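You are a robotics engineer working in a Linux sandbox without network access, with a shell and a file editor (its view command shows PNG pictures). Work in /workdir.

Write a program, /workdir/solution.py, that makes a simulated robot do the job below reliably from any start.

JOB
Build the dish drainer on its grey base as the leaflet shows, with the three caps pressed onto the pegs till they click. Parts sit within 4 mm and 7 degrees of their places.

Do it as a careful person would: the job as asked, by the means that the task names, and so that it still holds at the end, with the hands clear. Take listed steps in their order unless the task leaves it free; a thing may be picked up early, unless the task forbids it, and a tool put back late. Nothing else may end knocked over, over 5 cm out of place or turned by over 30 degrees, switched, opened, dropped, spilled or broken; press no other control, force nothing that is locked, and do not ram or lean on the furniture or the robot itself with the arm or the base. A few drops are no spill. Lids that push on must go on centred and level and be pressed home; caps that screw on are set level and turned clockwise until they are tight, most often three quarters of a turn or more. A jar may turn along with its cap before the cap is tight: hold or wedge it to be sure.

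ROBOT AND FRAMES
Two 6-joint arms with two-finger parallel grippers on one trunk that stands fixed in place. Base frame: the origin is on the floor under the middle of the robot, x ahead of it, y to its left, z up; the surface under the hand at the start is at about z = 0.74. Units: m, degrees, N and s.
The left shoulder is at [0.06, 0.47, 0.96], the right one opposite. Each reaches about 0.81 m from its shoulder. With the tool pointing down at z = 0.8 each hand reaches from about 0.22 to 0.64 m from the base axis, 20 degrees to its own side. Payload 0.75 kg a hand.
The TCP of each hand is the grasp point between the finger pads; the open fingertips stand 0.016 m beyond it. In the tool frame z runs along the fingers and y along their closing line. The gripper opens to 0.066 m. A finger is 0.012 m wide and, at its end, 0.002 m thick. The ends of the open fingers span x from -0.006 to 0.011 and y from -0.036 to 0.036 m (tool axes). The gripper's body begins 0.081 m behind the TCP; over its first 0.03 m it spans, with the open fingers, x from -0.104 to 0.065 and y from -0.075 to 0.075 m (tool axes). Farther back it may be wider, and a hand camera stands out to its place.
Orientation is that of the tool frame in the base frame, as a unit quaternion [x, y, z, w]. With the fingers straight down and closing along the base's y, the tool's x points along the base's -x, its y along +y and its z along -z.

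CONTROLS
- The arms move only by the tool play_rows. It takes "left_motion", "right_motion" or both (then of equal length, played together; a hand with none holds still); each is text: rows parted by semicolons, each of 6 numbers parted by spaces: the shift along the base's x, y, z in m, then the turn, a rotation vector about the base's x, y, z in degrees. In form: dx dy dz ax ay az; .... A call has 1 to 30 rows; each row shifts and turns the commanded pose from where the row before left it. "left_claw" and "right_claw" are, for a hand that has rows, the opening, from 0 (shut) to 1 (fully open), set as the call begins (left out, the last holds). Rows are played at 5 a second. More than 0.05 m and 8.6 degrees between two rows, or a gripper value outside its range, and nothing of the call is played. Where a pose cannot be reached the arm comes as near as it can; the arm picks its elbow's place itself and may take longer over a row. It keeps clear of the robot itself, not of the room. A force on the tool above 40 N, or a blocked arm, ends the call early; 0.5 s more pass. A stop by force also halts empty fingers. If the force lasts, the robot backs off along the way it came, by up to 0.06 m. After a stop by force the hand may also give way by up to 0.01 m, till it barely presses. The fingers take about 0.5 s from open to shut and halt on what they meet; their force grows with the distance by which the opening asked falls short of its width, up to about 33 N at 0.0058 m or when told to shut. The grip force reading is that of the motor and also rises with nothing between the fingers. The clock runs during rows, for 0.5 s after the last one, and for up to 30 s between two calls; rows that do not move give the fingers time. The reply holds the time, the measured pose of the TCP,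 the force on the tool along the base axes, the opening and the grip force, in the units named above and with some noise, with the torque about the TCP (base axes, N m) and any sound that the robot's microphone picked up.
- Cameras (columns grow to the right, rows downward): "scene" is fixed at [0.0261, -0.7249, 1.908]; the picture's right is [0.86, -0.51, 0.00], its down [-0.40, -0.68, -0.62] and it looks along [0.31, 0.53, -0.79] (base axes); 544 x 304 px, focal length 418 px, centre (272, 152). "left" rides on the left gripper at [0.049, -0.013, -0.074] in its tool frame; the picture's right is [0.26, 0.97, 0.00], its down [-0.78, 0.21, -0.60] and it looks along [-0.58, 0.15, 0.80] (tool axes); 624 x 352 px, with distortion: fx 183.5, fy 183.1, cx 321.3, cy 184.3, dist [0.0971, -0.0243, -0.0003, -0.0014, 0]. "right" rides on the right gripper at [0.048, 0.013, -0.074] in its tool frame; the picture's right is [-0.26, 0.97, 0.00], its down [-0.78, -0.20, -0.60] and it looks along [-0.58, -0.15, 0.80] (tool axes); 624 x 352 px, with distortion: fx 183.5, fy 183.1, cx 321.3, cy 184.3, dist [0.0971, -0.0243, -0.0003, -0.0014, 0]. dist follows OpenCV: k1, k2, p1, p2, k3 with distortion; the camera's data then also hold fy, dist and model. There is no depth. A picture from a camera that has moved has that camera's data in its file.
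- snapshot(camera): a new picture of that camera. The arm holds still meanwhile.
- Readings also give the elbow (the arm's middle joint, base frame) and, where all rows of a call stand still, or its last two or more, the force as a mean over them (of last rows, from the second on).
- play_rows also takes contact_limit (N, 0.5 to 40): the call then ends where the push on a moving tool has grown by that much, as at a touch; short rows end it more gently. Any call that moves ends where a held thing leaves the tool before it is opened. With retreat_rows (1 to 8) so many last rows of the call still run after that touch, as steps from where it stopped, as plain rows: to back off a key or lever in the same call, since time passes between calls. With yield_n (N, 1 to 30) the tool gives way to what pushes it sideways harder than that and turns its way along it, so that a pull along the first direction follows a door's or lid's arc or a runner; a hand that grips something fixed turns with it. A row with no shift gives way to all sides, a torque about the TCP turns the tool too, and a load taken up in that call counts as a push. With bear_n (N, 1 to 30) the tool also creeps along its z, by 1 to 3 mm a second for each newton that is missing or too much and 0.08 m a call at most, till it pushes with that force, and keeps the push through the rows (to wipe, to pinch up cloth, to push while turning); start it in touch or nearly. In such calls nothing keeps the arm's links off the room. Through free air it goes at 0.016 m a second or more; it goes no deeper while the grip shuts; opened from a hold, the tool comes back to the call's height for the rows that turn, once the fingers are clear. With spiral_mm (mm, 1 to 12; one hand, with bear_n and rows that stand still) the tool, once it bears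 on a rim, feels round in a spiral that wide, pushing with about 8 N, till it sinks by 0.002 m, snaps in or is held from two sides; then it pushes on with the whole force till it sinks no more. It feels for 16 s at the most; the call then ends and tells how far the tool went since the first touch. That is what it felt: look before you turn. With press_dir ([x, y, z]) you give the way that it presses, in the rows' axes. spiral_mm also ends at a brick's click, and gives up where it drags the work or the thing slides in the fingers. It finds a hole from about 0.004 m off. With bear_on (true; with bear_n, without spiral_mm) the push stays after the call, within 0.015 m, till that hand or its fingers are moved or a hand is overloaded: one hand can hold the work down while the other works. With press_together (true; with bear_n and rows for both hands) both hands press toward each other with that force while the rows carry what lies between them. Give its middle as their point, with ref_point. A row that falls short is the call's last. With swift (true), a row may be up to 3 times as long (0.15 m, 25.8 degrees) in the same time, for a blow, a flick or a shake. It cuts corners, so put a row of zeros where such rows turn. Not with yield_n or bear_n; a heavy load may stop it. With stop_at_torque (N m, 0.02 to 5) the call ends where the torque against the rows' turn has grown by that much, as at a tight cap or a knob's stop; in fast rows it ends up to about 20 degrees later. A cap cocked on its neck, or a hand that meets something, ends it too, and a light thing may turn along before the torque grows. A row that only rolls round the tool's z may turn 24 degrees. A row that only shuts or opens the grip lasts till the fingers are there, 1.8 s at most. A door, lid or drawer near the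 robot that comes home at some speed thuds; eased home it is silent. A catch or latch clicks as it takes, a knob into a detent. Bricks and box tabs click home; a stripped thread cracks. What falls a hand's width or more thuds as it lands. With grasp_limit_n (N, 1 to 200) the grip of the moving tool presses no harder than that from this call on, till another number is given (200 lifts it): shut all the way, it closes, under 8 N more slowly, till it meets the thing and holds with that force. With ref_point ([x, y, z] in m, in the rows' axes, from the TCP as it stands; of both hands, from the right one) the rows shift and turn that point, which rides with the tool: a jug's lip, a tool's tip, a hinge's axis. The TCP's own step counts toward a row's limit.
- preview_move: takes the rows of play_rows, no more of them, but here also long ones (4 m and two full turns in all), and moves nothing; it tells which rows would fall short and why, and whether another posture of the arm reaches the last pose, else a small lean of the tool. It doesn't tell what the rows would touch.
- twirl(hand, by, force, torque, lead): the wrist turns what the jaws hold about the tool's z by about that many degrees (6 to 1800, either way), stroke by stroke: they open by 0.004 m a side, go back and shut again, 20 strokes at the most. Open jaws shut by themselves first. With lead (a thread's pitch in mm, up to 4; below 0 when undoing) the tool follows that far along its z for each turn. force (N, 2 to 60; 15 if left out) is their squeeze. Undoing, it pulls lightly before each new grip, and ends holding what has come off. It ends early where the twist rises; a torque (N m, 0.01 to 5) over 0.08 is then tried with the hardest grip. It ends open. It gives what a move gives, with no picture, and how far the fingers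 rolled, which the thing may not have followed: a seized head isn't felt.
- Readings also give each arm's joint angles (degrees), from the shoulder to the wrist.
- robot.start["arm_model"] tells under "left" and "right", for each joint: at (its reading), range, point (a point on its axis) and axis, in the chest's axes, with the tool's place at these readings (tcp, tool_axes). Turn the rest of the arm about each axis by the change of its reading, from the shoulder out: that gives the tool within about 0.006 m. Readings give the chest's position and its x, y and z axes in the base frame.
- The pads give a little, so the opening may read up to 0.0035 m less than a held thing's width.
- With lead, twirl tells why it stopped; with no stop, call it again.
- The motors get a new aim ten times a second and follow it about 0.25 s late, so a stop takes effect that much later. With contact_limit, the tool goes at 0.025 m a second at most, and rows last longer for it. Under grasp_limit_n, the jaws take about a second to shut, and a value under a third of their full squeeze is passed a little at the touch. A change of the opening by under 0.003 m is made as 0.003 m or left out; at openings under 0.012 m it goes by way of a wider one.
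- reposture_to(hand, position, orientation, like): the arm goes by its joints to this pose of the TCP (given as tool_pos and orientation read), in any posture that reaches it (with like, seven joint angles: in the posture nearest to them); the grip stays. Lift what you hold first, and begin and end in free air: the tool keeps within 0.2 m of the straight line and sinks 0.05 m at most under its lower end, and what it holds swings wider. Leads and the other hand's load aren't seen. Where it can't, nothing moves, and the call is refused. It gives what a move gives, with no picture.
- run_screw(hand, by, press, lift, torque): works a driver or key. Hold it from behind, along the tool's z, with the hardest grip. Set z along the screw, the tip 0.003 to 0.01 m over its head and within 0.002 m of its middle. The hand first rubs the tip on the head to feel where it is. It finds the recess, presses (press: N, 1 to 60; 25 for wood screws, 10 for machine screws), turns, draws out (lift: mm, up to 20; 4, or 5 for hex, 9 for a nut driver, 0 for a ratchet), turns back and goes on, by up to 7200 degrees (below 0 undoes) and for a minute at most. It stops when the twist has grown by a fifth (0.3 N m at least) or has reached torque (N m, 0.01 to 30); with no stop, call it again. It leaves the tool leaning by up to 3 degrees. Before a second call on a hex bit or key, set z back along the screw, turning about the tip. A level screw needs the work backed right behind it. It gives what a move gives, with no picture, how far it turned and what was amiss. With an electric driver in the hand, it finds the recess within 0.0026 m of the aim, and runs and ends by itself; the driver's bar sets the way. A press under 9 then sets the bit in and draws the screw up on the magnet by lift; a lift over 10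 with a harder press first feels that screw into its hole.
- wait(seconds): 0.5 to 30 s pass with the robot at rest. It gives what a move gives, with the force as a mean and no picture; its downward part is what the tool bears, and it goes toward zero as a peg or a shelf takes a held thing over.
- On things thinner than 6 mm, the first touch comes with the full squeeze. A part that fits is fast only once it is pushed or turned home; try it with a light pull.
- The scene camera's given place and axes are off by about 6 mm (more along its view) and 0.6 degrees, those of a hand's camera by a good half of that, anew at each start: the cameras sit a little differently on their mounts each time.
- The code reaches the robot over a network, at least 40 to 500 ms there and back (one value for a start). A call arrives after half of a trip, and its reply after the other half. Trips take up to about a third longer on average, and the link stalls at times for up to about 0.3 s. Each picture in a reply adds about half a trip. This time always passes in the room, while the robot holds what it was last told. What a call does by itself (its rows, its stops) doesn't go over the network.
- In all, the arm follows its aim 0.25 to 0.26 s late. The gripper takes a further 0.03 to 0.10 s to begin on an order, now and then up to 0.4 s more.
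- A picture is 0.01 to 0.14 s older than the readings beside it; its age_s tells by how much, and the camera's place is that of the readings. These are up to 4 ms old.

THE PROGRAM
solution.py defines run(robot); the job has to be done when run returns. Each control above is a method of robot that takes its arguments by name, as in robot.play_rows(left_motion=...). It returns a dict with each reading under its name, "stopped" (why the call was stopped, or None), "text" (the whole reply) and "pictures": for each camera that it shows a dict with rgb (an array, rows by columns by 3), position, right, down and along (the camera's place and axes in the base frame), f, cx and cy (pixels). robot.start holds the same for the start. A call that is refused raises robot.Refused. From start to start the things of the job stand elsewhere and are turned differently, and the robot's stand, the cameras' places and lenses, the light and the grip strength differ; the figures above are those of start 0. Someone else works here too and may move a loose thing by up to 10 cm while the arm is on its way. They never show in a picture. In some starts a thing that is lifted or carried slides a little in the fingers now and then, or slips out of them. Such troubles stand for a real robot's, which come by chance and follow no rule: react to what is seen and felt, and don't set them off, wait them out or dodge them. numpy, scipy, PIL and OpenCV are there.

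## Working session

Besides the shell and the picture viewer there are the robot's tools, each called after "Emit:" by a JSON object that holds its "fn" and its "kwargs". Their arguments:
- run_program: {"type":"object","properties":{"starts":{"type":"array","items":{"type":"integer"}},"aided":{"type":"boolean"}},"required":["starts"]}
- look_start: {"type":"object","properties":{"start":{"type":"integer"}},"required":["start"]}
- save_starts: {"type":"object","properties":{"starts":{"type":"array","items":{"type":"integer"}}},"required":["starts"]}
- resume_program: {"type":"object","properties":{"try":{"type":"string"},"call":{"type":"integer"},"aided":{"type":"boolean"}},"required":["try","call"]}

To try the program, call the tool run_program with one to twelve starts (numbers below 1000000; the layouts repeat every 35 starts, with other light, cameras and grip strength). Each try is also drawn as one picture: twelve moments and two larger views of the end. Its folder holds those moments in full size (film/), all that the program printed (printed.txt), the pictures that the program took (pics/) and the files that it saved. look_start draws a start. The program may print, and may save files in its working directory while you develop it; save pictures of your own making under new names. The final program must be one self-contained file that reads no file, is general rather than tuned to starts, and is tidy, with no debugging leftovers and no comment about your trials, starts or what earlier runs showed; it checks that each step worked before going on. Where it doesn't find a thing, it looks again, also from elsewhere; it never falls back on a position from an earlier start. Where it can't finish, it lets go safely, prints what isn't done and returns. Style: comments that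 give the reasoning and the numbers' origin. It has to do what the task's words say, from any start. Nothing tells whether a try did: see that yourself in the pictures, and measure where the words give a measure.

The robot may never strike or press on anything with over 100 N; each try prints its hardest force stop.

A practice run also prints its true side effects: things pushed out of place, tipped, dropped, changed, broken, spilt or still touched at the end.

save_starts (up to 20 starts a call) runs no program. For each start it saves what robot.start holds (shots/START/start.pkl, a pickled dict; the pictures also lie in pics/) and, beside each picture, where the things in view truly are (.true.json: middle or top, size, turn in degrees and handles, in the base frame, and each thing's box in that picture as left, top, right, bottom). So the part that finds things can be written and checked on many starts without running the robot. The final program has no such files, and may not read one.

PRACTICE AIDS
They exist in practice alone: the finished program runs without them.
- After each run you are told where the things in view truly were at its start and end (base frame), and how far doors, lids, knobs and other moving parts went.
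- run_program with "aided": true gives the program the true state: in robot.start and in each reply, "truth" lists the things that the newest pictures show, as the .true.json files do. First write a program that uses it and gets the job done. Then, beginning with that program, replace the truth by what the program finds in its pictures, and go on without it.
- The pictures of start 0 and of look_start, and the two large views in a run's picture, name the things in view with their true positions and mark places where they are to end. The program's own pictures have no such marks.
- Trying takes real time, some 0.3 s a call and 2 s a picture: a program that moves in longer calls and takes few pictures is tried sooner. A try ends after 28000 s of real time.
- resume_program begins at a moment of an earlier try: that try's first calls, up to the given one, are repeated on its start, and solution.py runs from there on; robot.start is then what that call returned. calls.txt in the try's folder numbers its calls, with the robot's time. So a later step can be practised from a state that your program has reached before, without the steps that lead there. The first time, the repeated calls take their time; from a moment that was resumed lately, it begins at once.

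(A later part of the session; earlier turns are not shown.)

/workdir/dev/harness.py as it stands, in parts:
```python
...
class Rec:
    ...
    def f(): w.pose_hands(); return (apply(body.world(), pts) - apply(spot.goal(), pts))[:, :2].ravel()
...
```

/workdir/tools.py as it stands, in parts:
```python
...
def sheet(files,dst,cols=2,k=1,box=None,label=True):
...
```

Emit:
{"fn": "run_program", "kwargs": {"starts": [47,48,49,50,51,52,53,54,55,71,78,81], "aided": true}}

```text
start 47: the program ran to its end; ended at 940 s after 560 calls; force stops 0; side effects: none; picture: runs/033_start47/film.png
truly, at the start (base frame, m): drainer base middle [0.389, -0.059, 0.75], turned -87.0 degrees; notched bearer middle [0.45, 0.352, 0.753], turned -97.0 degrees; notched bearer middle [0.351, 0.444, 0.753], turned 83.0 degrees; hoop rail middle [0.413, 0.151, 0.754], turned -3.0 degrees; hoop rail middle [0.421, 0.206, 0.754], turned 1.0 degrees; peg rail middle [0.429, 0.266, 0.761], turned 0.0 degrees; plate hoop middle [0.54, -0.287, 0.794], turned -86.0 degrees; plate hoop middle [0.543, -0.331, 0.794], turned -86.0 degrees; plate hoop middle [0.546, -0.374, 0.794], turned -86.0 degrees; plate hoop middle [0.549, -0.418, 0.794], turned -86.0 degrees; plate hoop middle [0.552, -0.462, 0.794], turned -86.0 degrees; glass peg middle [0.449, -0.315, 0.8], turned -86.0 degrees; glass peg middle [0.453, -0.381, 0.8], turned -86.0 degrees; glass peg middle [0.458, -0.447, 0.8], turned -86.0 degrees; cutlery cup middle [0.313, -0.281, 0.785], turned 21.0 degrees; peg cap middle [0.325, -0.538, 0.749], turned -95.0 degrees
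truly, at the end (base frame, m): drainer base middle [0.371, -0.064, 0.75], turned -88.0 degrees; notched bearer middle [0.367, 0.056, 0.759], turned -88.0 degrees; notched bearer middle [0.374, -0.184, 0.759], turned 92.0 degrees; hoop rail middle [0.371, -0.064, 0.771], turned -88.0 degrees; hoop rail middle [0.295, -0.065, 0.771], turned -88.0 degrees; peg rail middle [0.447, -0.061, 0.778], turned -88.0 degrees; plate hoop middle [0.33, 0.032, 0.817], turned -89.0 degrees; plate hoop middle [0.332, -0.017, 0.817], turned -89.0 degrees; plate hoop middle [0.545, -0.374, 0.794], turned -86.0 degrees; plate hoop middle [0.333, -0.064, 0.817], turned -89.0 degrees; plate hoop middle [0.382, -0.113, 0.771], turned -88.0 degrees; glass peg middle [0.558, -0.166, 0.747], turned -39.0 degrees; glass peg middle [0.447, -0.16, 0.86], turned -31.0 degrees; glass peg middle [0.457, -0.446, 0.8], turned -86.0 degrees; cutlery cup middle [0.45, -0.169, 0.829], turned -21.0 degrees; peg cap middle [0.553, -0.199, 0.749], turned 156.0 degrees
560 JUDGE BAD br0.2 br1.2 hl0.0 hl1.7 pl0.4 hp1.4 hp0.7 hp298.8 hp1.3 hp54.0 pg139.6 pg83.3 pg361.5 cp0.8 cp199.7 calls 560 t None cpu 102

start 48: the program ran to its end; ended at 425 s after 309 calls; force stops 0; side effects: drainer rail1 is still touched; drainer rail1 does not stay where it was left; picture: runs/033_start48/film.png
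truly, at the start (base frame, m): drainer base middle [0.403, -0.021, 0.75], turned -97.0 degrees; notched bearer middle [0.486, 0.396, 0.753], turned -86.0 degrees; notched bearer middle [0.339, 0.473, 0.753], turned -84.0 degrees; hoop rail middle [0.403, 0.195, 0.754], turned 3.0 degrees; hoop rail middle [0.375, 0.245, 0.754], turned 0.0 degrees; peg rail middle [0.406, 0.294, 0.761], turned -3.0 degrees; plate hoop middle [0.441, -0.263, 0.794], turned -97.0 degrees; plate hoop middle [0.436, -0.307, 0.794], turned -97.0 degrees; plate hoop middle [0.431, -0.351, 0.794], turned -97.0 degrees; plate hoop middle [0.426, -0.394, 0.794], turned -97.0 degrees; plate hoop middle [0.421, -0.438, 0.794], turned -97.0 degrees; glass peg middle [0.346, -0.274, 0.8], turned -97.0 degrees; glass peg middle [0.339, -0.34, 0.8], turned -97.0 degrees; glass peg middle [0.331, -0.405, 0.8], turned -97.0 degrees; cutlery cup middle [0.293, -0.523, 0.785], turned -14.0 degrees; peg cap middle [0.24, 0.019, 0.749], turned 131.0 degrees
truly, at the end (base frame, m): drainer base middle [0.382, -0.047, 0.75], turned -97.0 degrees; notched bearer middle [0.397, 0.072, 0.759], turned -97.0 degrees; notched bearer middle [0.368, -0.166, 0.759], turned 83.0 degrees; hoop rail middle [0.383, -0.047, 0.771], turned -97.0 degrees; hoop rail middle [0.307, -0.038, 0.815], turned -97.0 degrees; peg rail middle [0.471, 0.346, 0.761], turned -3.0 degrees; plate hoop middle [0.441, -0.263, 0.794], turned -97.0 degrees; plate hoop middle [0.436, -0.307, 0.794], turned -97.0 degrees; plate hoop middle [0.431, -0.351, 0.794], turned -97.0 degrees; plate hoop middle [0.426, -0.394, 0.794], turned -97.0 degrees; plate hoop middle [0.421, -0.438, 0.794], turned -97.0 degrees; glass peg middle [0.346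, -0.274, 0.8], turned -97.0 degrees; glass peg middle [0.339, -0.34, 0.8], turned -97.0 degrees; glass peg middle [0.331, -0.405, 0.8], turned -97.0 degrees; cutlery cup middle [0.293, -0.523, 0.785], turned -14.0 degrees; peg cap middle [0.264, -0.287, 0.749], turned 54.0 degrees
place
    picture = self.see_held(arm, *needed)
  File "solution.py", line 2169, in see_held
    return self.see(arm, self.load[arm], *needed)
           ~~~~~~~~^^^^^^^^^^^^^^^^^^^^^^^^^^^^^^
  File "solution.py", line 2087, in see
    if absent(*seen[one]):
               ~~~~^^^^^
KeyError: None

309 JUDGE BAD br0.4 br0.6 hl1.0 hl43.0 pl402.8 hp167.3 hp199.8 hp236.1 hp273.8 hp313.9 pg223.4 pg285.4 pg348.4 cp392.7 cp308.2 calls 309 t None cpu 70

start 49: the program ran to its end; ended at 1021 s after 712 calls; force stops 0; side effects: none; picture: runs/033_start49/film.png
truly, at the start (base frame, m): drainer base middle [0.422, 0.059, 0.75], turned 166.0 degrees; notched bearer middle [0.519, 0.47, 0.753], turned 86.0 degrees; notched bearer middle [0.445, 0.61, 0.753], turned 114.0 degrees; hoop rail middle [0.488, 0.276, 0.754], turned 2.0 degrees; hoop rail middle [0.504, 0.353, 0.754], turned 1.0 degrees; peg rail middle [0.481, 0.396, 0.761], turned -1.0 degrees; plate hoop middle [0.506, -0.149, 0.794], turned -83.0 degrees; plate hoop middle [0.511, -0.192, 0.794], turned -83.0 degrees; plate hoop middle [0.516, -0.236, 0.794], turned -83.0 degrees; plate hoop middle [0.521, -0.28, 0.794], turned -83.0 degrees; plate hoop middle [0.526, -0.324, 0.794], turned -83.0 degrees; glass peg middle [0.416, -0.181, 0.8], turned -83.0 degrees; glass peg middle [0.423, -0.247, 0.8], turned -83.0 degrees; glass peg middle [0.431, -0.312, 0.8], turned -83.0 degrees; cutlery cup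 middle [0.349, -0.208, 0.785], turned 86.0 degrees; peg cap middle [0.473, -0.47, 0.749], turned -94.0 degrees
truly, at the end (base frame, m): drainer base middle [0.394, 0.063, 0.75], turned 167.0 degrees; notched bearer middle [0.278, 0.091, 0.759], turned -13.0 degrees; notched bearer middle [0.511, 0.036, 0.759], turned 167.0 degrees; hoop rail middle [0.395, 0.064, 0.771], turned -13.0 degrees; hoop rail middle [0.412, 0.138, 0.771], turned -13.0 degrees; peg rail middle [0.377, -0.01, 0.778], turned 167.0 degrees; plate hoop middle [0.498, 0.078, 0.817], turned -13.0 degrees; plate hoop middle [0.45, 0.089, 0.817], turned -13.0 degrees; plate hoop middle [0.5, -0.221, 0.769], turned -70.0 degrees; plate hoop middle [0.406, 0.101, 0.817], turned -13.0 degrees; plate hoop middle [0.525, -0.324, 0.794], turned -83.0 degrees; glass peg middle [0.505, -0.11, 0.747], turned -89.0 degrees; glass peg middle [0.308, -0.091, 0.747], turned -19.0 degrees; glass peg middle [0.43, -0.313, 0.8], turned -83.0 degrees; cutlery cup middle [0.256, -0.131, 0.768], turned 147.0 degrees; peg cap middle [0.34, -0.27, 0.749], turned 111.0 degrees
solution.py:1780: RuntimeWarning: invalid value encountered in scalar subtract
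  first = best_carry(starts[body], site, best[0] - extra - rough_costs(site, ends[body]).min())
712 JUDGE BAD br1.4 br0.1 hl1.4 hl1.3 pl1.1 hp2.0 hp0.7 hp299.6 hp3.6 hp404.1 pg89.9 pg101.0 pg284.2 cp152.2 cp289.8 calls 712 t None cpu 115

start 50: the program ran to its end; ended at 1205 s after 737 calls; force stops 0; side effects: none; picture: runs/033_start50/film.png
truly, at the start (base frame, m): drainer base middle [0.504, 0.138, 0.75], turned -86.0 degrees; notched bearer middle [0.482, 0.494, 0.753], turned -91.0 degrees; notched bearer middle [0.443, 0.636, 0.753], turned 30.0 degrees; hoop rail middle [0.509, 0.346, 0.754], turned 3.0 degrees; hoop rail middle [0.532, 0.398, 0.754], turned -2.0 degrees; peg rail middle [0.513, 0.443, 0.761], turned 1.0 degrees; plate hoop middle [0.588, -0.08, 0.794], turned -88.0 degrees; plate hoop middle [0.59, -0.124, 0.794], turned -88.0 degrees; plate hoop middle [0.592, -0.168, 0.794], turned -88.0 degrees; plate hoop middle [0.594, -0.212, 0.794], turned -88.0 degrees; plate hoop middle [0.596, -0.256, 0.794], turned -88.0 degrees; glass peg middle [0.496, -0.106, 0.8], turned -88.0 degrees; glass peg middle [0.499, -0.172, 0.8], turned -88.0 degrees; glass peg middle [0.502, -0.238, 0.8], turned -88.0 degrees; cutlery cup middle [0.551, -0.351, 0.785], turned 133.0 degrees; peg cap middle [0.411, -0.262, 0.749], turned -17.0 degrees
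truly, at the end (base frame, m): drainer base middle [0.45, 0.117, 0.75], turned -85.0 degrees; notched bearer middle [0.44, 0.237, 0.759], turned -85.0 degrees; notched bearer middle [0.461, -0.002, 0.759], turned 95.0 degrees; hoop rail middle [0.527, 0.124, 0.771], turned -85.0 degrees; hoop rail middle [0.451, 0.117, 0.771], turned -85.0 degrees; peg rail middle [0.375, 0.11, 0.778], turned 95.0 degrees; plate hoop middle [0.587, -0.084, 0.794], turned -87.0 degrees; plate hoop middle [0.589, -0.182, 0.769], turned -87.0 degrees; plate hoop middle [0.54, -0.06, 0.792], turned -62.0 degrees; plate hoop middle [0.484, 0.169, 0.817], turned -85.0 degrees; plate hoop middle [0.489, 0.121, 0.817], turned -85.0 degrees; glass peg middle [0.495, -0.109, 0.8], turned -87.0 degrees; glass peg middle [0.417, 0.048, 0.765], turned 41.0 degrees; glass peg middle [0.452, -0.111, 0.795], turned -54.0 degrees; cutlery cup middle [0.495, -0.505, 0.763], turned 90.0 degrees; peg cap middle [0.379, 0.108, 0.794], turned 101.0 degrees
737 JUDGE BAD br0.6 br0.8 hl1.3 hl1.0 pl0.8 hp143.5 hp226.7 hp100.2 hp0.9 hp1.3 pg168.7 pg53.8 pg146.3 cp736.8 cp85.4 calls 737 t None cpu 128

start 51: the program ran to its end; ended at 818 s after 663 calls; force stops 0; side effects: none; picture: runs/033_start51/film.png
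truly, at the start (base frame, m): drainer base middle [0.436, -0.019, 0.75], turned -92.0 degrees; notched bearer middle [0.42, 0.355, 0.753], turned -90.0 degrees; notched bearer middle [0.441, 0.417, 0.753], turned 97.0 degrees; hoop rail middle [0.42, 0.221, 0.754], turned -4.0 degrees; hoop rail middle [0.417, 0.514, 0.754], turned 19.0 degrees; peg rail middle [0.405, 0.293, 0.761], turned 5.0 degrees; plate hoop middle [0.531, -0.238, 0.794], turned -84.0 degrees; plate hoop middle [0.536, -0.282, 0.794], turned -84.0 degrees; plate hoop middle [0.541, -0.325, 0.794], turned -84.0 degrees; plate hoop middle [0.546, -0.369, 0.794], turned -84.0 degrees; plate hoop middle [0.551, -0.413, 0.794], turned -84.0 degrees; glass peg middle [0.441, -0.27, 0.8], turned -84.0 degrees; glass peg middle [0.448, -0.336, 0.8], turned -84.0 degrees; glass peg middle [0.456, -0.401, 0.8], turned -84.0 degrees; cutlery cup middle [0.326, -0.245, 0.785], turned 169.0 degrees; peg cap middle [0.517, -0.534, 0.749], turned 110.0 degrees
truly, at the end (base frame, m): drainer base middle [0.352, -0.025, 0.75], turned -93.0 degrees; notched bearer middle [0.357, 0.096, 0.759], turned -93.0 degrees; notched bearer middle [0.347, -0.144, 0.759], turned -93.0 degrees; hoop rail middle [0.352, -0.024, 0.771], turned -92.0 degrees; hoop rail middle [0.276, -0.02, 0.771], turned -92.0 degrees; peg rail middle [0.428, -0.028, 0.778], turned -92.0 degrees; plate hoop middle [0.316, 0.028, 0.817], turned -93.0 degrees; plate hoop middle [0.382, -0.037, 0.788], turned 108.0 degrees; plate hoop middle [0.537, -0.326, 0.794], turned -85.0 degrees; plate hoop middle [0.426, -0.239, 0.762], turned -43.0 degrees; plate hoop middle [0.318, 0.074, 0.817], turned -93.0 degrees; glass peg middle [0.59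, 0.15, 0.747], turned 9.0 degrees; glass peg middle [0.445, -0.335, 0.8], turned -84.0 degrees; glass peg middle [0.375, -0.227, 0.759], turned -96.0 degrees; cutlery cup middle [0.357, -0.287, 0.768], turned 178.0 degrees; peg cap middle [0.481, -0.334, 0.773], turned 108.0 degrees
663 JUDGE BAD br1.7 br1.5 hl1.0 hl1.0 pl1.0 hp3.1 hp70.6 hp308.9 hp170.9 hp1.6 pg180.2 pg283.6 pg184.4 cp173.4 cp303.9 calls 663 t None cpu 109

start 52: the program ran to its end; ended at 1413 s after 851 calls; force stops 0; side effects: drainer cup is still touched; picture: runs/033_start52/film.png
truly, at the start (base frame, m): drainer base middle [0.396, 0.1, 0.75], turned 8.0 degrees; notched bearer middle [0.315, 0.506, 0.753], turned -84.0 degrees; notched bearer middle [0.526, 0.579, 0.753], turned -134.0 degrees; hoop rail middle [0.365, 0.319, 0.754], turned -14.0 degrees; hoop rail middle [0.366, 0.4, 0.754], turned -2.0 degrees; peg rail middle [0.375, 0.45, 0.761], turned 0.0 degrees; plate hoop middle [0.49, -0.114, 0.794], turned -101.0 degrees; plate hoop middle [0.482, -0.157, 0.794], turned -101.0 degrees; plate hoop middle [0.473, -0.201, 0.794], turned -101.0 degrees; plate hoop middle [0.465, -0.244, 0.794], turned -101.0 degrees; plate hoop middle [0.456, -0.287, 0.794], turned -101.0 degrees; glass peg middle [0.395, -0.118, 0.8], turned -101.0 degrees; glass peg middle [0.382, -0.183, 0.8], turned -101.0 degrees; glass peg middle [0.369, -0.247, 0.8], turned -101.0 degrees; cutlery cup middle [0.282, -0.383, 0.785], turned 57.0 degrees; peg cap middle [0.311, -0.196, 0.749], turned -94.0 degrees
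truly, at the end (base frame, m): drainer base middle [0.374, 0.074, 0.75], turned 7.0 degrees; notched bearer middle [0.255, 0.06, 0.759], turned -173.0 degrees; notched bearer middle [0.493, 0.088, 0.759], turned -173.0 degrees; hoop rail middle [0.374, 0.074, 0.771], turned 7.0 degrees; hoop rail middle [0.365, 0.149, 0.771], turned 7.0 degrees; peg rail middle [0.383, -0.001, 0.778], turned -173.0 degrees; plate hoop middle [0.418, 0.118, 0.817], turned 7.0 degrees; plate hoop middle [0.345, -0.148, 0.769], turned -95.0 degrees; plate hoop middle [0.465, 0.122, 0.817], turned 7.0 degrees; plate hoop middle [0.316, -0.174, 0.773], turned 4.0 degrees; plate hoop middle [0.28, -0.279, 0.794], turned -122.0 degrees; glass peg middle [0.435, -0.044, 0.747], turned 93.0 degrees; glass peg middle [0.244, -0.156, 0.8], turned -114.0 degrees; glass peg middle [0.214, -0.211, 0.8], turned -120.0 degrees; cutlery cup middle [0.296, -0.15, 0.828], turned -166.0 degrees; peg cap middle [0.44, -0.062, 0.749], turned -50.0 degrees
[ WARN:0@1628.769] global loadsave.cpp:1063 imwrite_ Unsupported depth image for selected encoder is fallbacked to CV_8U.
851 JUDGE BAD br0.6 br0.6 hl0.0 hl0.5 pl0.5 hp1.1 hp255.1 hp1.5 hp277.3 hp379.8 pg58.5 pg192.1 pg253.7 cp137.6 cp143.3 calls 851 t None cpu 188

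start 53: the program ran to its end; ended at 216 s after 133 calls; force stops 0; side effects: none; picture: runs/033_start53/film.png
truly, at the start (base frame, m): drainer base middle [0.55, 0.014, 0.75], turned -6.0 degrees; notched bearer middle [0.459, 0.408, 0.753], turned -84.0 degrees; notched bearer middle [0.55, 0.516, 0.753], turned 100.0 degrees; hoop rail middle [0.505, 0.247, 0.754], turned 2.0 degrees; hoop rail middle [0.525, 0.295, 0.754], turned 0.0 degrees; peg rail middle [0.521, 0.359, 0.761], turned 0.0 degrees; plate hoop middle [0.614, -0.207, 0.794], turned -76.0 degrees; plate hoop middle [0.625, -0.249, 0.794], turned -76.0 degrees; plate hoop middle [0.635, -0.292, 0.794], turned -76.0 degrees; plate hoop middle [0.646, -0.335, 0.794], turned -76.0 degrees; plate hoop middle [0.656, -0.378, 0.794], turned -76.0 degrees; glass peg middle [0.529, -0.25, 0.8], turned -76.0 degrees; glass peg middle [0.545, -0.314, 0.8], turned -76.0 degrees; glass peg middle [0.56, -0.378, 0.8], turned -76.0 degrees; cutlery cup middle [0.487, -0.502, 0.785], turned -61.0 degrees; peg cap middle [0.444, -0.197, 0.749], turned 74.0 degrees
truly, at the end (base frame, m): drainer base middle [0.483, -0.041, 0.75], turned -7.0 degrees; notched bearer middle [0.459, 0.408, 0.753], turned -84.0 degrees; notched bearer middle [0.364, -0.027, 0.759], turned -7.0 degrees; hoop rail middle [0.505, 0.247, 0.754], turned 2.0 degrees; hoop rail middle [0.525, 0.295, 0.754], turned 0.0 degrees; peg rail middle [0.521, 0.359, 0.761], turned 0.0 degrees; plate hoop middle [0.614, -0.207, 0.794], turned -76.0 degrees; plate hoop middle [0.625, -0.249, 0.794], turned -76.0 degrees; plate hoop middle [0.635, -0.292, 0.794], turned -76.0 degrees; plate hoop middle [0.646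, -0.335, 0.794], turned -76.0 degrees; plate hoop middle [0.656, -0.378, 0.794], turned -76.0 degrees; glass peg middle [0.529, -0.25, 0.8], turned -76.0 degrees; glass peg middle [0.545, -0.314, 0.8], turned -76.0 degrees; glass peg middle [0.56, -0.378, 0.8], turned -76.0 degrees; cutlery cup middle [0.487, -0.502, 0.785], turned -61.0 degrees; peg cap middle [0.444, -0.197, 0.749], turned 74.0 degrees
solution.py:1780: RuntimeWarning: invalid value encountered in scalar subtract
  first = best_carry(starts[body], site, best[0] - extra - rough_costs(site, ends[body]).min())
133 JUDGE BAD br444.7 br0.6 hl289.3 hl339.0 pl326.3 hp125.5 hp168.3 hp212.0 hp256.1 hp300.0 pg282.7 pg347.5 pg412.5 cp537.1 cp267.7 calls 133 t None cpu 46

start 54: the program ran to its end; ended at 945 s after 772 calls; force stops 0; side effects: none; picture: runs/033_start54/film.png
truly, at the start (base frame, m): drainer base middle [0.57, -0.02, 0.75], turned -93.0 degrees; notched bearer middle [0.526, 0.386, 0.753], turned -92.0 degrees; notched bearer middle [0.507, 0.504, 0.753], turned -35.0 degrees; hoop rail middle [0.531, 0.199, 0.754], turned -2.0 degrees; hoop rail middle [0.621, 0.26, 0.754], turned 0.0 degrees; peg rail middle [0.553, 0.308, 0.761], turned 1.0 degrees; plate hoop middle [0.615, -0.25, 0.794], turned -98.0 degrees; plate hoop middle [0.609, -0.293, 0.794], turned -98.0 degrees; plate hoop middle [0.603, -0.337, 0.794], turned -98.0 degrees; plate hoop middle [0.597, -0.381, 0.794], turned -98.0 degrees; plate hoop middle [0.591, -0.424, 0.794], turned -98.0 degrees; glass peg middle [0.52, -0.259, 0.8], turned -98.0 degrees; glass peg middle [0.511, -0.324, 0.8], turned -98.0 degrees; glass peg middle [0.502, -0.39, 0.8], turned -98.0 degrees; cutlery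 cup middle [0.408, -0.276, 0.785], turned -21.0 degrees; peg cap middle [0.388, -0.144, 0.749], turned 60.0 degrees
truly, at the end (base frame, m): drainer base middle [0.43, -0.026, 0.75], turned -95.0 degrees; notched bearer middle [0.44, 0.094, 0.759], turned -95.0 degrees; notched bearer middle [0.421, -0.145, 0.759], turned -95.0 degrees; hoop rail middle [0.43, -0.026, 0.771], turned -95.0 degrees; hoop rail middle [0.354, -0.02, 0.771], turned -95.0 degrees; peg rail middle [0.506, -0.032, 0.778], turned -95.0 degrees; plate hoop middle [0.615, -0.25, 0.794], turned -98.0 degrees; plate hoop middle [0.454, -0.22, 0.765], turned 79.0 degrees; plate hoop middle [0.425, -0.12, 0.771], turned -96.0 degrees; plate hoop middle [0.396, 0.025, 0.817], turned -94.0 degrees; plate hoop middle [0.4, 0.073, 0.817], turned -95.0 degrees; glass peg middle [0.52, -0.259, 0.8], turned -98.0 degrees; glass peg middle [0.453, -0.021, 0.785], turned -89.0 degrees; glass peg middle [0.449, -0.247, 0.747], turned -98.0 degrees; cutlery cup middle [0.498, -0.139, 0.829], turned 41.0 degrees; peg cap middle [0.38, -0.212, 0.749], turned -120.0 degrees
[ WARN:0@1236.105] global loadsave.cpp:1063 imwrite_ Unsupported depth image for selected encoder is fallbacked to CV_8U.
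772 JUDGE BAD br0.6 br1.6 hl0.0 hl0.7 pl0.7 hp267.1 hp124.4 hp48.8 hp0.4 hp0.5 pg204.4 pg65.4 pg200.4 cp2.1 cp235.2 calls 772 t None cpu 119

start 55: the program ran to its end; ended at 981 s after 654 calls; force stops 0; side effects: none; picture: runs/033_start55/film.png
truly, at the start (base frame, m): drainer base middle [0.433, 0.053, 0.75], turned -87.0 degrees; notched bearer middle [0.442, 0.625, 0.753], turned -94.0 degrees; notched bearer middle [0.437, 0.532, 0.753], turned -80.0 degrees; hoop rail middle [0.428, 0.266, 0.754], turned -6.0 degrees; hoop rail middle [0.403, 0.333, 0.754], turned -3.0 degrees; peg rail middle [0.376, 0.411, 0.761], turned 9.0 degrees; plate hoop middle [0.54, -0.189, 0.794], turned -101.0 degrees; plate hoop middle [0.532, -0.232, 0.794], turned -101.0 degrees; plate hoop middle [0.524, -0.276, 0.794], turned -101.0 degrees; plate hoop middle [0.516, -0.319, 0.794], turned -101.0 degrees; plate hoop middle [0.508, -0.362, 0.794], turned -101.0 degrees; glass peg middle [0.445, -0.193, 0.8], turned -101.0 degrees; glass peg middle [0.433, -0.258, 0.8], turned -101.0 degrees; glass peg middle [0.421, -0.323, 0.8], turned -101.0 degrees; cutlery cup middle [0.283, -0.272, 0.785], turned 63.0 degrees; peg cap middle [0.269, -0.088, 0.749], turned -151.0 degrees
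truly, at the end (base frame, m): drainer base middle [0.414, 0.033, 0.75], turned -87.0 degrees; notched bearer middle [0.419, -0.086, 0.759], turned 92.0 degrees; hoop rail middle [0.414, 0.033, 0.771], turned -87.0 degrees; hoop rail middle [0.338, 0.031, 0.771], turned -88.0 degrees; peg rail middle [0.491, 0.036, 0.778], turned -88.0 degrees; plate hoop middle [0.465, -0.035, 0.794], turned 141.0 degrees; plate hoop middle [0.427, -0.031, 0.776], turned -154.0 degrees; plate hoop middle [0.524, -0.276, 0.794], turned -101.0 degrees; plate hoop middle [0.374, 0.082, 0.817], turned -88.0 degrees; plate hoop middle [0.372, 0.128, 0.817], turned -88.0 degrees; glass peg middle [0.464, -0.092, 0.784], turned -82.0 degrees; glass peg middle [0.42, -0.323, 0.8], turned -101.0 degrees; cutlery cup middle [0.446, -0.046, 0.81], turned -3.0 degrees; peg cap middle [0.395, 0.006, 0.755], turned -90.0 degrees; peg cap middle [0.434, 0.014, 0.791], turned 115.0 degrees; hoop holder middle [0.497, -0.271, 0.752], turned -101.0 degrees
654 JUDGE BAD br1.5 hl0.0 hl2.0 pl1.5 hp88.8 hp57.7 hp256.0 hp3.1 hp1.5 pg111.3 pg344.2 cp61.2 cp154.7 cp106.6 calls 654 t None cpu 117

start 71: the program ran to its end; ended at 984 s after 804 calls; force stops 0; side effects: none; picture: runs/033_start71/film.png
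truly, at the start (base frame, m): drainer base middle [0.542, 0.083, 0.75], turned 180.0 degrees; notched bearer middle [0.555, 0.384, 0.753], turned -79.0 degrees; notched bearer middle [0.596, 0.524, 0.753], turned 44.0 degrees; hoop rail middle [0.503, 0.23, 0.754], turned 2.0 degrees; hoop rail middle [0.564, 0.281, 0.754], turned 2.0 degrees; peg rail middle [0.558, 0.328, 0.761], turned 0.0 degrees; plate hoop middle [0.565, -0.206, 0.794], turned -85.0 degrees; plate hoop middle [0.569, -0.25, 0.794], turned -85.0 degrees; plate hoop middle [0.573, -0.294, 0.794], turned -85.0 degrees; plate hoop middle [0.576, -0.338, 0.794], turned -85.0 degrees; plate hoop middle [0.58, -0.382, 0.794], turned -85.0 degrees; glass peg middle [0.475, -0.236, 0.8], turned -85.0 degrees; glass peg middle [0.48, -0.301, 0.8], turned -85.0 degrees; glass peg middle [0.485, -0.367, 0.8], turned -85.0 degrees; cutlery cup middle [0.418, -0.115, 0.785], turned 141.0 degrees; peg cap middle [0.518, -0.445, 0.749], turned -127.0 degrees
truly, at the end (base frame, m): drainer base middle [0.472, 0.064, 0.75], turned -180.0 degrees; notched bearer middle [0.352, 0.064, 0.759], turned -180.0 degrees; notched bearer middle [0.592, 0.066, 0.759], turned 0.0 degrees; hoop rail middle [0.472, 0.141, 0.771], turned 0.0 degrees; hoop rail middle [0.472, 0.065, 0.771], turned 0.0 degrees; peg rail middle [0.472, -0.011, 0.778], turned -180.0 degrees; plate hoop middle [0.573, -0.005, 0.771], turned -4.0 degrees; plate hoop middle [0.52, 0.103, 0.817], turned 0.0 degrees; plate hoop middle [0.568, 0.103, 0.817], turned 0.0 degrees; plate hoop middle [0.571, -0.285, 0.769], turned -52.0 degrees; plate hoop middle [0.579, -0.382, 0.794], turned -85.0 degrees; glass peg middle [0.448, -0.011, 0.823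], turned -30.0 degrees; glass peg middle [0.508, -0.01, 0.823], turned 31.0 degrees; glass peg middle [0.579, -0.213, 0.771], turned -86.0 degrees; cutlery cup middle [0.501, -0.1, 0.767], turned 43.0 degrees; peg cap middle [0.54, -0.243, 0.773], turned -155.0 degrees
804 JUDGE BAD br0.0 br2.0 hl1.0 hl1.0 pl1.0 hp110.2 hp1.0 hp1.0 hp387.1 hp484.7 pg1.0 pg2.0 pg201.4 cp169.8 cp254.1 calls 804 t None cpu 132

start 78: the program ran to its end; ended at 776 s after 639 calls; force stops 0; side effects: none; picture: runs/033_start78/film.png
truly, at the start (base frame, m): drainer base middle [0.45, 0.106, 0.75], turned 176.0 degrees; notched bearer middle [0.392, 0.455, 0.753], turned 99.0 degrees; notched bearer middle [0.523, 0.589, 0.753], turned -73.0 degrees; hoop rail middle [0.469, 0.292, 0.754], turned 0.0 degrees; hoop rail middle [0.41, 0.338, 0.754], turned -2.0 degrees; peg rail middle [0.415, 0.389, 0.761], turned 1.0 degrees; plate hoop middle [0.51, -0.147, 0.794], turned -90.0 degrees; plate hoop middle [0.51, -0.191, 0.794], turned -90.0 degrees; plate hoop middle [0.51, -0.235, 0.794], turned -90.0 degrees; plate hoop middle [0.51, -0.279, 0.794], turned -90.0 degrees; plate hoop middle [0.51, -0.323, 0.794], turned -90.0 degrees; glass peg middle [0.417, -0.169, 0.8], turned -90.0 degrees; glass peg middle [0.417, -0.235, 0.8], turned -90.0 degrees; glass peg middle [0.417, -0.301, 0.8], turned -90.0 degrees; cutlery cup middle [0.294, -0.136, 0.785], turned -22.0 degrees; peg cap middle [0.337, -0.361, 0.749], turned -44.0 degrees
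truly, at the end (base frame, m): drainer base middle [0.392, 0.053, 0.75], turned 176.0 degrees; notched bearer middle [0.512, 0.044, 0.759], turned 176.0 degrees; notched bearer middle [0.273, 0.063, 0.759], turned 176.0 degrees; hoop rail middle [0.398, 0.13, 0.771], turned -4.0 degrees; hoop rail middle [0.393, 0.054, 0.771], turned -4.0 degrees; peg rail middle [0.386, -0.022, 0.778], turned 175.0 degrees; plate hoop middle [0.491, 0.084, 0.817], turned -4.0 degrees; plate hoop middle [0.445, 0.088, 0.817], turned -4.0 degrees; plate hoop middle [0.418, 0.054, 0.792], turned -11.0 degrees; plate hoop middle [0.507, -0.267, 0.769], turned -75.0 degrees; plate hoop middle [0.51, -0.323, 0.794], turned -90.0 degrees; glass peg middle [0.473, -0.046, 0.801], turned -42.0 degrees; glass peg middle [0.474, -0.06, 0.815], turned -18.0 degrees; glass peg middle [0.417, -0.301, 0.8], turned -90.0 degrees; cutlery cup middle [0.233, -0.176, 0.768], turned -178.0 degrees; peg cap middle [0.416, -0.17, 0.773], turned -88.0 degrees
639 JUDGE BAD br0.7 br1.8 hl1.4 hl1.4 pl1.1 hp0.6 hp2.5 hp48.0 hp351.7 hp408.3 pg29.1 pg32.9 pg276.7 cp176.0 cp180.1 calls 639 t None cpu 111

start 81: the program ran to its end; ended at 830 s after 645 calls; force stops 0; side effects: none; picture: runs/033_start81/film.png
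truly, at the start (base frame, m): drainer base middle [0.411, 0.072, 0.75], turned 177.0 degrees; notched bearer middle [0.442, 0.409, 0.753], turned -89.0 degrees; notched bearer middle [0.511, 0.513, 0.753], turned 125.0 degrees; hoop rail middle [0.465, 0.247, 0.754], turned -2.0 degrees; hoop rail middle [0.425, 0.295, 0.754], turned 0.0 degrees; peg rail middle [0.438, 0.361, 0.761], turned 3.0 degrees; plate hoop middle [0.554, -0.159, 0.794], turned -92.0 degrees; plate hoop middle [0.553, -0.203, 0.794], turned -92.0 degrees; plate hoop middle [0.551, -0.247, 0.794], turned -92.0 degrees; plate hoop middle [0.55, -0.291, 0.794], turned -92.0 degrees; plate hoop middle [0.549, -0.335, 0.794], turned -92.0 degrees; glass peg middle [0.461, -0.178, 0.8], turned -92.0 degrees; glass peg middle [0.458, -0.244, 0.8], turned -92.0 degrees; glass peg middle [0.456, -0.31, 0.8], turned -92.0 degrees; cutlery cup middle [0.34, -0.294, 0.785], turned -138.0 degrees; peg cap middle [0.262, -0.319, 0.749], turned 56.0 degrees
truly, at the end (base frame, m): drainer base middle [0.37, 0.022, 0.75], turned 177.0 degrees; notched bearer middle [0.49, 0.016, 0.759], turned -3.0 degrees; notched bearer middle [0.25, 0.028, 0.759], turned -3.0 degrees; hoop rail middle [0.37, 0.022, 0.771], turned -3.0 degrees; hoop rail middle [0.374, 0.098, 0.771], turned -3.0 degrees; peg rail middle [0.366, -0.054, 0.778], turned 177.0 degrees; plate hoop middle [0.554, -0.159, 0.794], turned -92.0 degrees; plate hoop middle [0.422, 0.058, 0.817], turned -3.0 degrees; plate hoop middle [0.466, 0.056, 0.817], turned -3.0 degrees; plate hoop middle [0.377, 0.067, 0.788], turned -172.0 degrees; plate hoop middle [0.512, -0.245, 0.769], turned -65.0 degrees; glass peg middle [0.393, -0.078, 0.753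], turned -91.0 degrees; glass peg middle [0.511, -0.108, 0.747], turned 87.0 degrees; glass peg middle [0.456, -0.31, 0.8], turned -92.0 degrees; cutlery cup middle [0.269, -0.276, 0.768], turned -55.0 degrees; peg cap middle [0.44, -0.086, 0.769], turned 160.0 degrees
645 JUDGE BAD br0.3 br0.3 hl0.0 hl0.1 pl0.1 hp231.8 hp2.2 hp2.1 hp15.6 hp303.3 pg34.6 pg76.0 pg252.2 cp233.9 cp111.6 calls 645 t None cpu 102
```

```bash
cd /workdir; ls runs/033_start50/film | head -20; python3 -c "
import cv2; im=cv2.imread('runs/033_start50/film.png'); print(im.shape)"
```

```text
00_0s.png
01_34s.png
02_96s.png
03_165s.png
04_233s.png
05_320s.png
06_439s.png
07_603s.png
08_783s.png
09_967s.png
10_1130s.png
11_1205s.png
(1000, 1280, 3)
```

View /workdir/runs/033_start50/film.png

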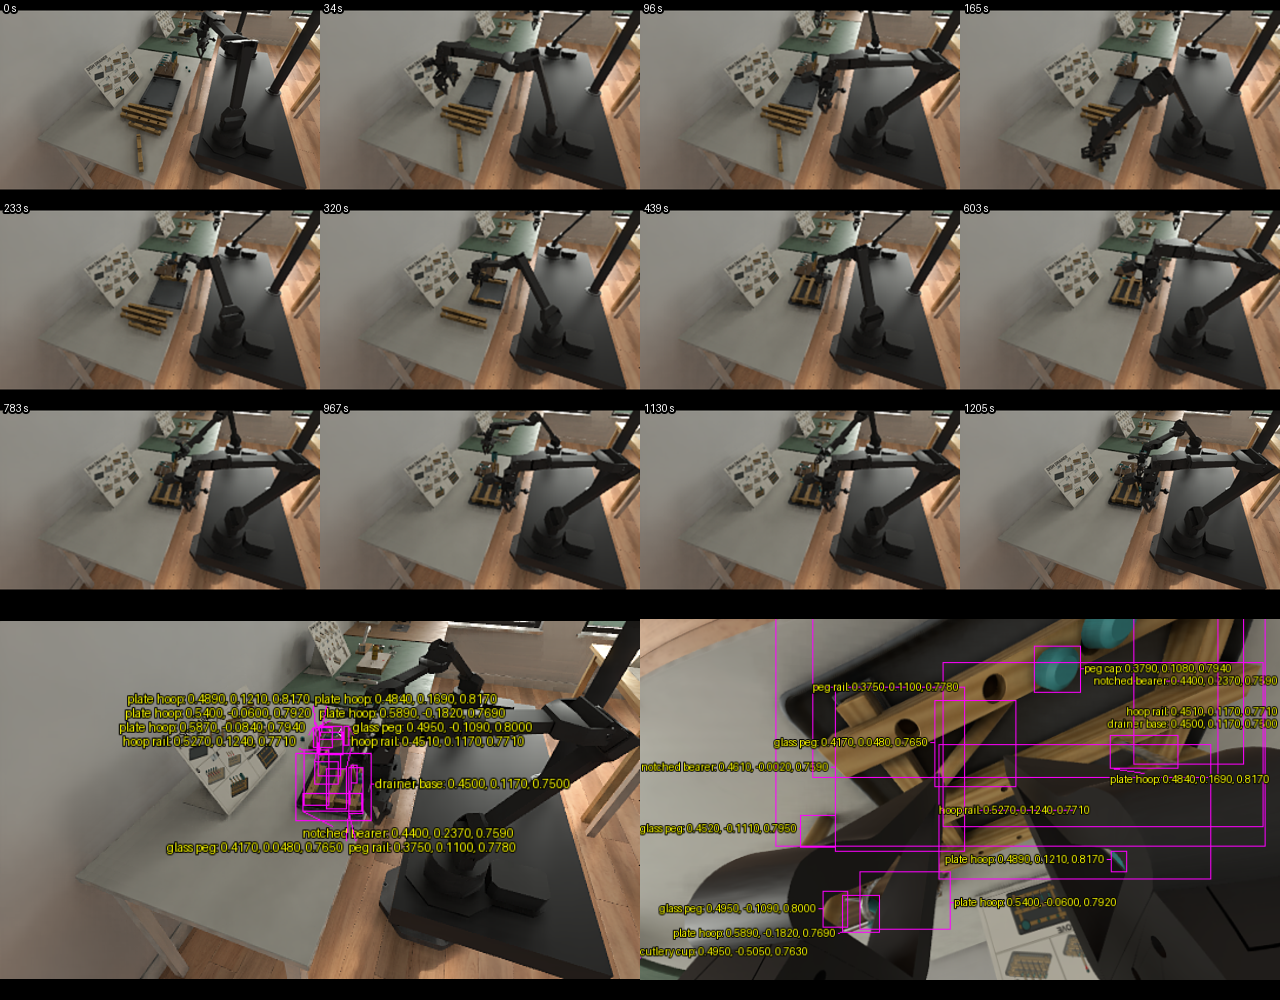

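```bash
cd /workdir; ls *.png tmp/*.png 2>/dev/null | head -50; ls runs | head -40 | tr '\n' ' '; grep -h "tray plan" runs/03[23]*/log.txt
```

```text
tmp/a.png
tmp/b.png
tmp/c.png
tmp/d.png
tmp/e.png
tmp/lays.png
tmp/map23.png
tmp/map27.png
tmp/map3.png
tmp/map32.png
tmp/map33.png
tmp/map34.png
tmp/map6.png
tmp/map8.png
tmp/s.png
tmp/v.png
003_start6 004_start0 005_start0 006_start0 007_start0 007_start4 007_start9 008_start4 009_start4 010_start4 011_start4 012_start4 013_start4 014_start4 015_start4 016_start4 017_start4 018_start4 019_start4 020_start4 021_start4 022_start4 023_start4 024_start4 025_start4 026_start4 027_start4 028_start4 029_start23 029_start27 029_start3 029_start32 029_start33 029_start34 029_start6 029_start8 030_start22 030_start3 030_start8 031_start3 37 tray plan 101 [-0.144 -0.025 0.] 3.141592653589793 room 0.124
74 tray plan 91 [-0.144 -0.025 0.] 0 room 0.124
37 tray plan 268 [-0.076 -0.05 0.] 3.141592653589793 room 0.056
37 tray plan 53 [-0.039 -0.025 0.] 3.141592653589793 room 0.052
37 tray plan 49 [-0. 0. 0.] 3.141592653589793 room 0.022
37 tray plan 69 [-0.09 -0.05 0.] 3.141592653589793 room 0.120
37 tray plan 91 [-0.093 0. 0.] 3.141592653589793 room 0.073
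37 tray plan 111 [-0.084 -0.05 0.] 0 room 0.084
37 tray plan 89 [-0.139 -0.05 0.] 3.141592653589793 room 0.119
37 tray plan 62 [-0.045 -0.075 0.] 0 room 0.061
37 tray plan 70 [-0.068 -0.025 0.] 3.141592653589793 room 0.090
82 tray plan 60 [-0.067 -0.025 0.] 0 room 0.090
92 tray plan 60 [-0.067 -0.025 0.] 0 room 0.090
37 tray plan 98 [-0.13 -0.025 0.] 0 room 0.130
37 tray plan 59 [-0.021 -0.05 0.] 0 room 0.021
37 tray plan 45 [-0.023 0. 0.] 3.141592653589793 room 0.046
37 tray plan 63 [-0.024 -0.025 0.] 3.141592653589793 room 0.098
37 tray plan 73 [-0.037 0. 0.] 0 room 0.017
37 tray plan 290 [-0.057 -0.05 0.] 0 room 0.057
52 tray plan 290 [-0.058 -0.025 0.] 0 room 0.058
37 tray plan 58 [-0.074 0. 0.] 3.141592653589793 room 0.099
54 tray plan 53 [-0.041 -0.05 0.] 3.141592653589793 room 0.054
77 tray plan 50 [-0.023 0. 0.] 0 room 0.030
69 tray plan 210 [-0.025 -0.025 0.] 3.141592653589793 room 0.050
37 tray plan 101 [-0.071 -0.05 0.] 0 room 0.051
56 tray plan 102 [-0.071 -0.05 0.] 0 room 0.051
37 tray plan 102 [-0.148 0. 0.] 3.141592653589793 room 0.128
37 tray plan 79 [-0.024 -0.025 0.] 3.141592653589793 room 0.097
50 tray plan 79 [-0.024 -0.025 0.] 0 room 0.097
71 tray plan 81 [-0.075 0. 0.] 3.141592653589793 room 0.150
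37 tray plan 263 [-0.079 -0.025 0.] 3.141592653589793 room 0.059
37 tray plan 66 [-0.059 -0.05 0.] 0 room 0.059
37 tray plan 59 [-0.043 -0.05 0.] 0 room 0.023
```

```bash
cd /workdir; for r in 003_start6 004_start0 005_start0; do echo $r $(ls runs/$r/pics/*.png | wc -l); done; ls runs | head -3; python3 - <<'E'
from tools import *
fs=sorted(glob.glob('runs/00[1-4]*/pics/*.png'))
print(len(fs))
sheet(fs[:60],'tmp/s.png',cols=8,k=0.26,label=False)
print([ (i,f[5:]) for i,f in enumerate(fs[:60]) if i%8==0])
E
```

```text
003_start6 3
004_start0 27
005_start0 23
003_start6
004_start0
005_start0
30
[(0, '003_start6/pics/000_left.png'), (8, '004_start0/pics/007_left.png'), (16, '004_start0/pics/025_left.png'), (24, '004_start0/pics/046_right.png')]
```

View /workdir/tmp/s.png

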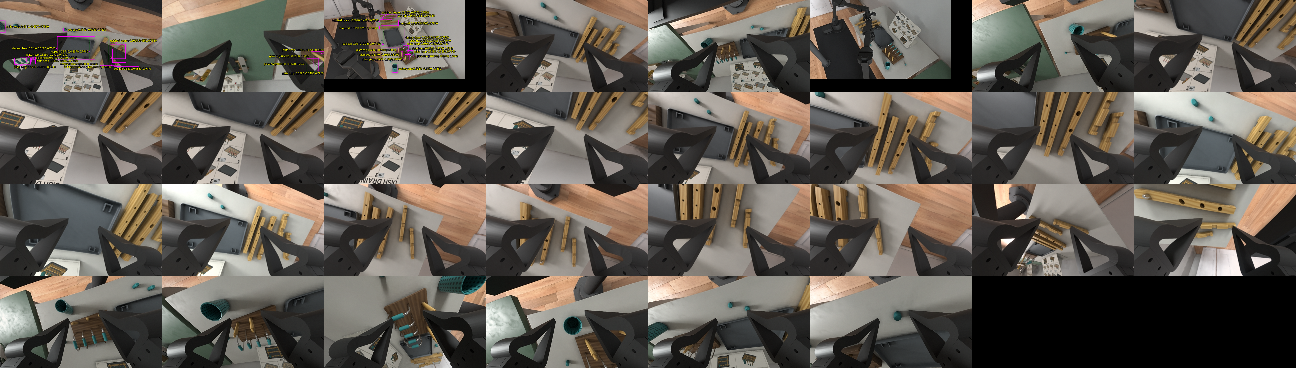

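```bash
cd /workdir; python3 - <<'E'
from tools import *
fs=sorted(glob.glob('runs/005*/pics/*.png'))
sheet(fs[:24],'tmp/s.png',cols=6,k=0.33,label=False)
print([f[21:] for f in fs])
E
```

```text
['000_left.png', '000_right.png', '000_scene.png', '004_left.png', '006_left.png', '010_right.png', '012_right.png', '014_right.png', '018_left.png', '021_left.png', '023_left.png', '027_left.png', '029_left.png', '031_scene.png', '033_scene.png', '035_scene.png', '038_left.png', '043_right.png', '049_scene.png', '051_scene.png', '053_scene.png', '055_scene.png', '057_right.png']
```

View /workdir/tmp/s.png

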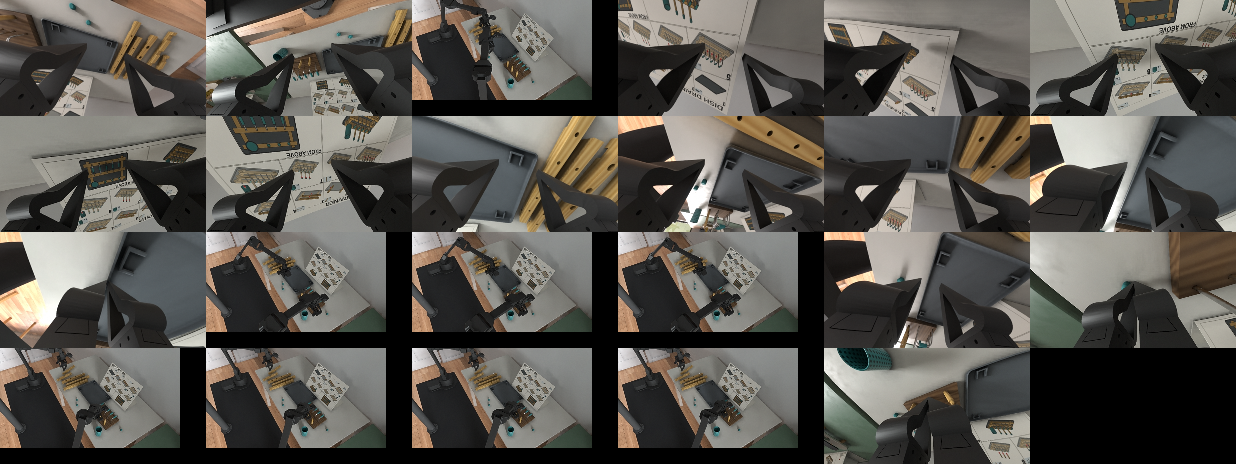

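```bash
cd /workdir; python3 - <<'E'
from tools import *
ims=[cv2.imread('runs/005_start0/pics/%s.png'%n)[::-1,::-1] for n in ('012_right','014_right')]
sheet(ims,'tmp/s.png',cols=1,k=1.7,label=False)
E
```

```text
(no output)
```

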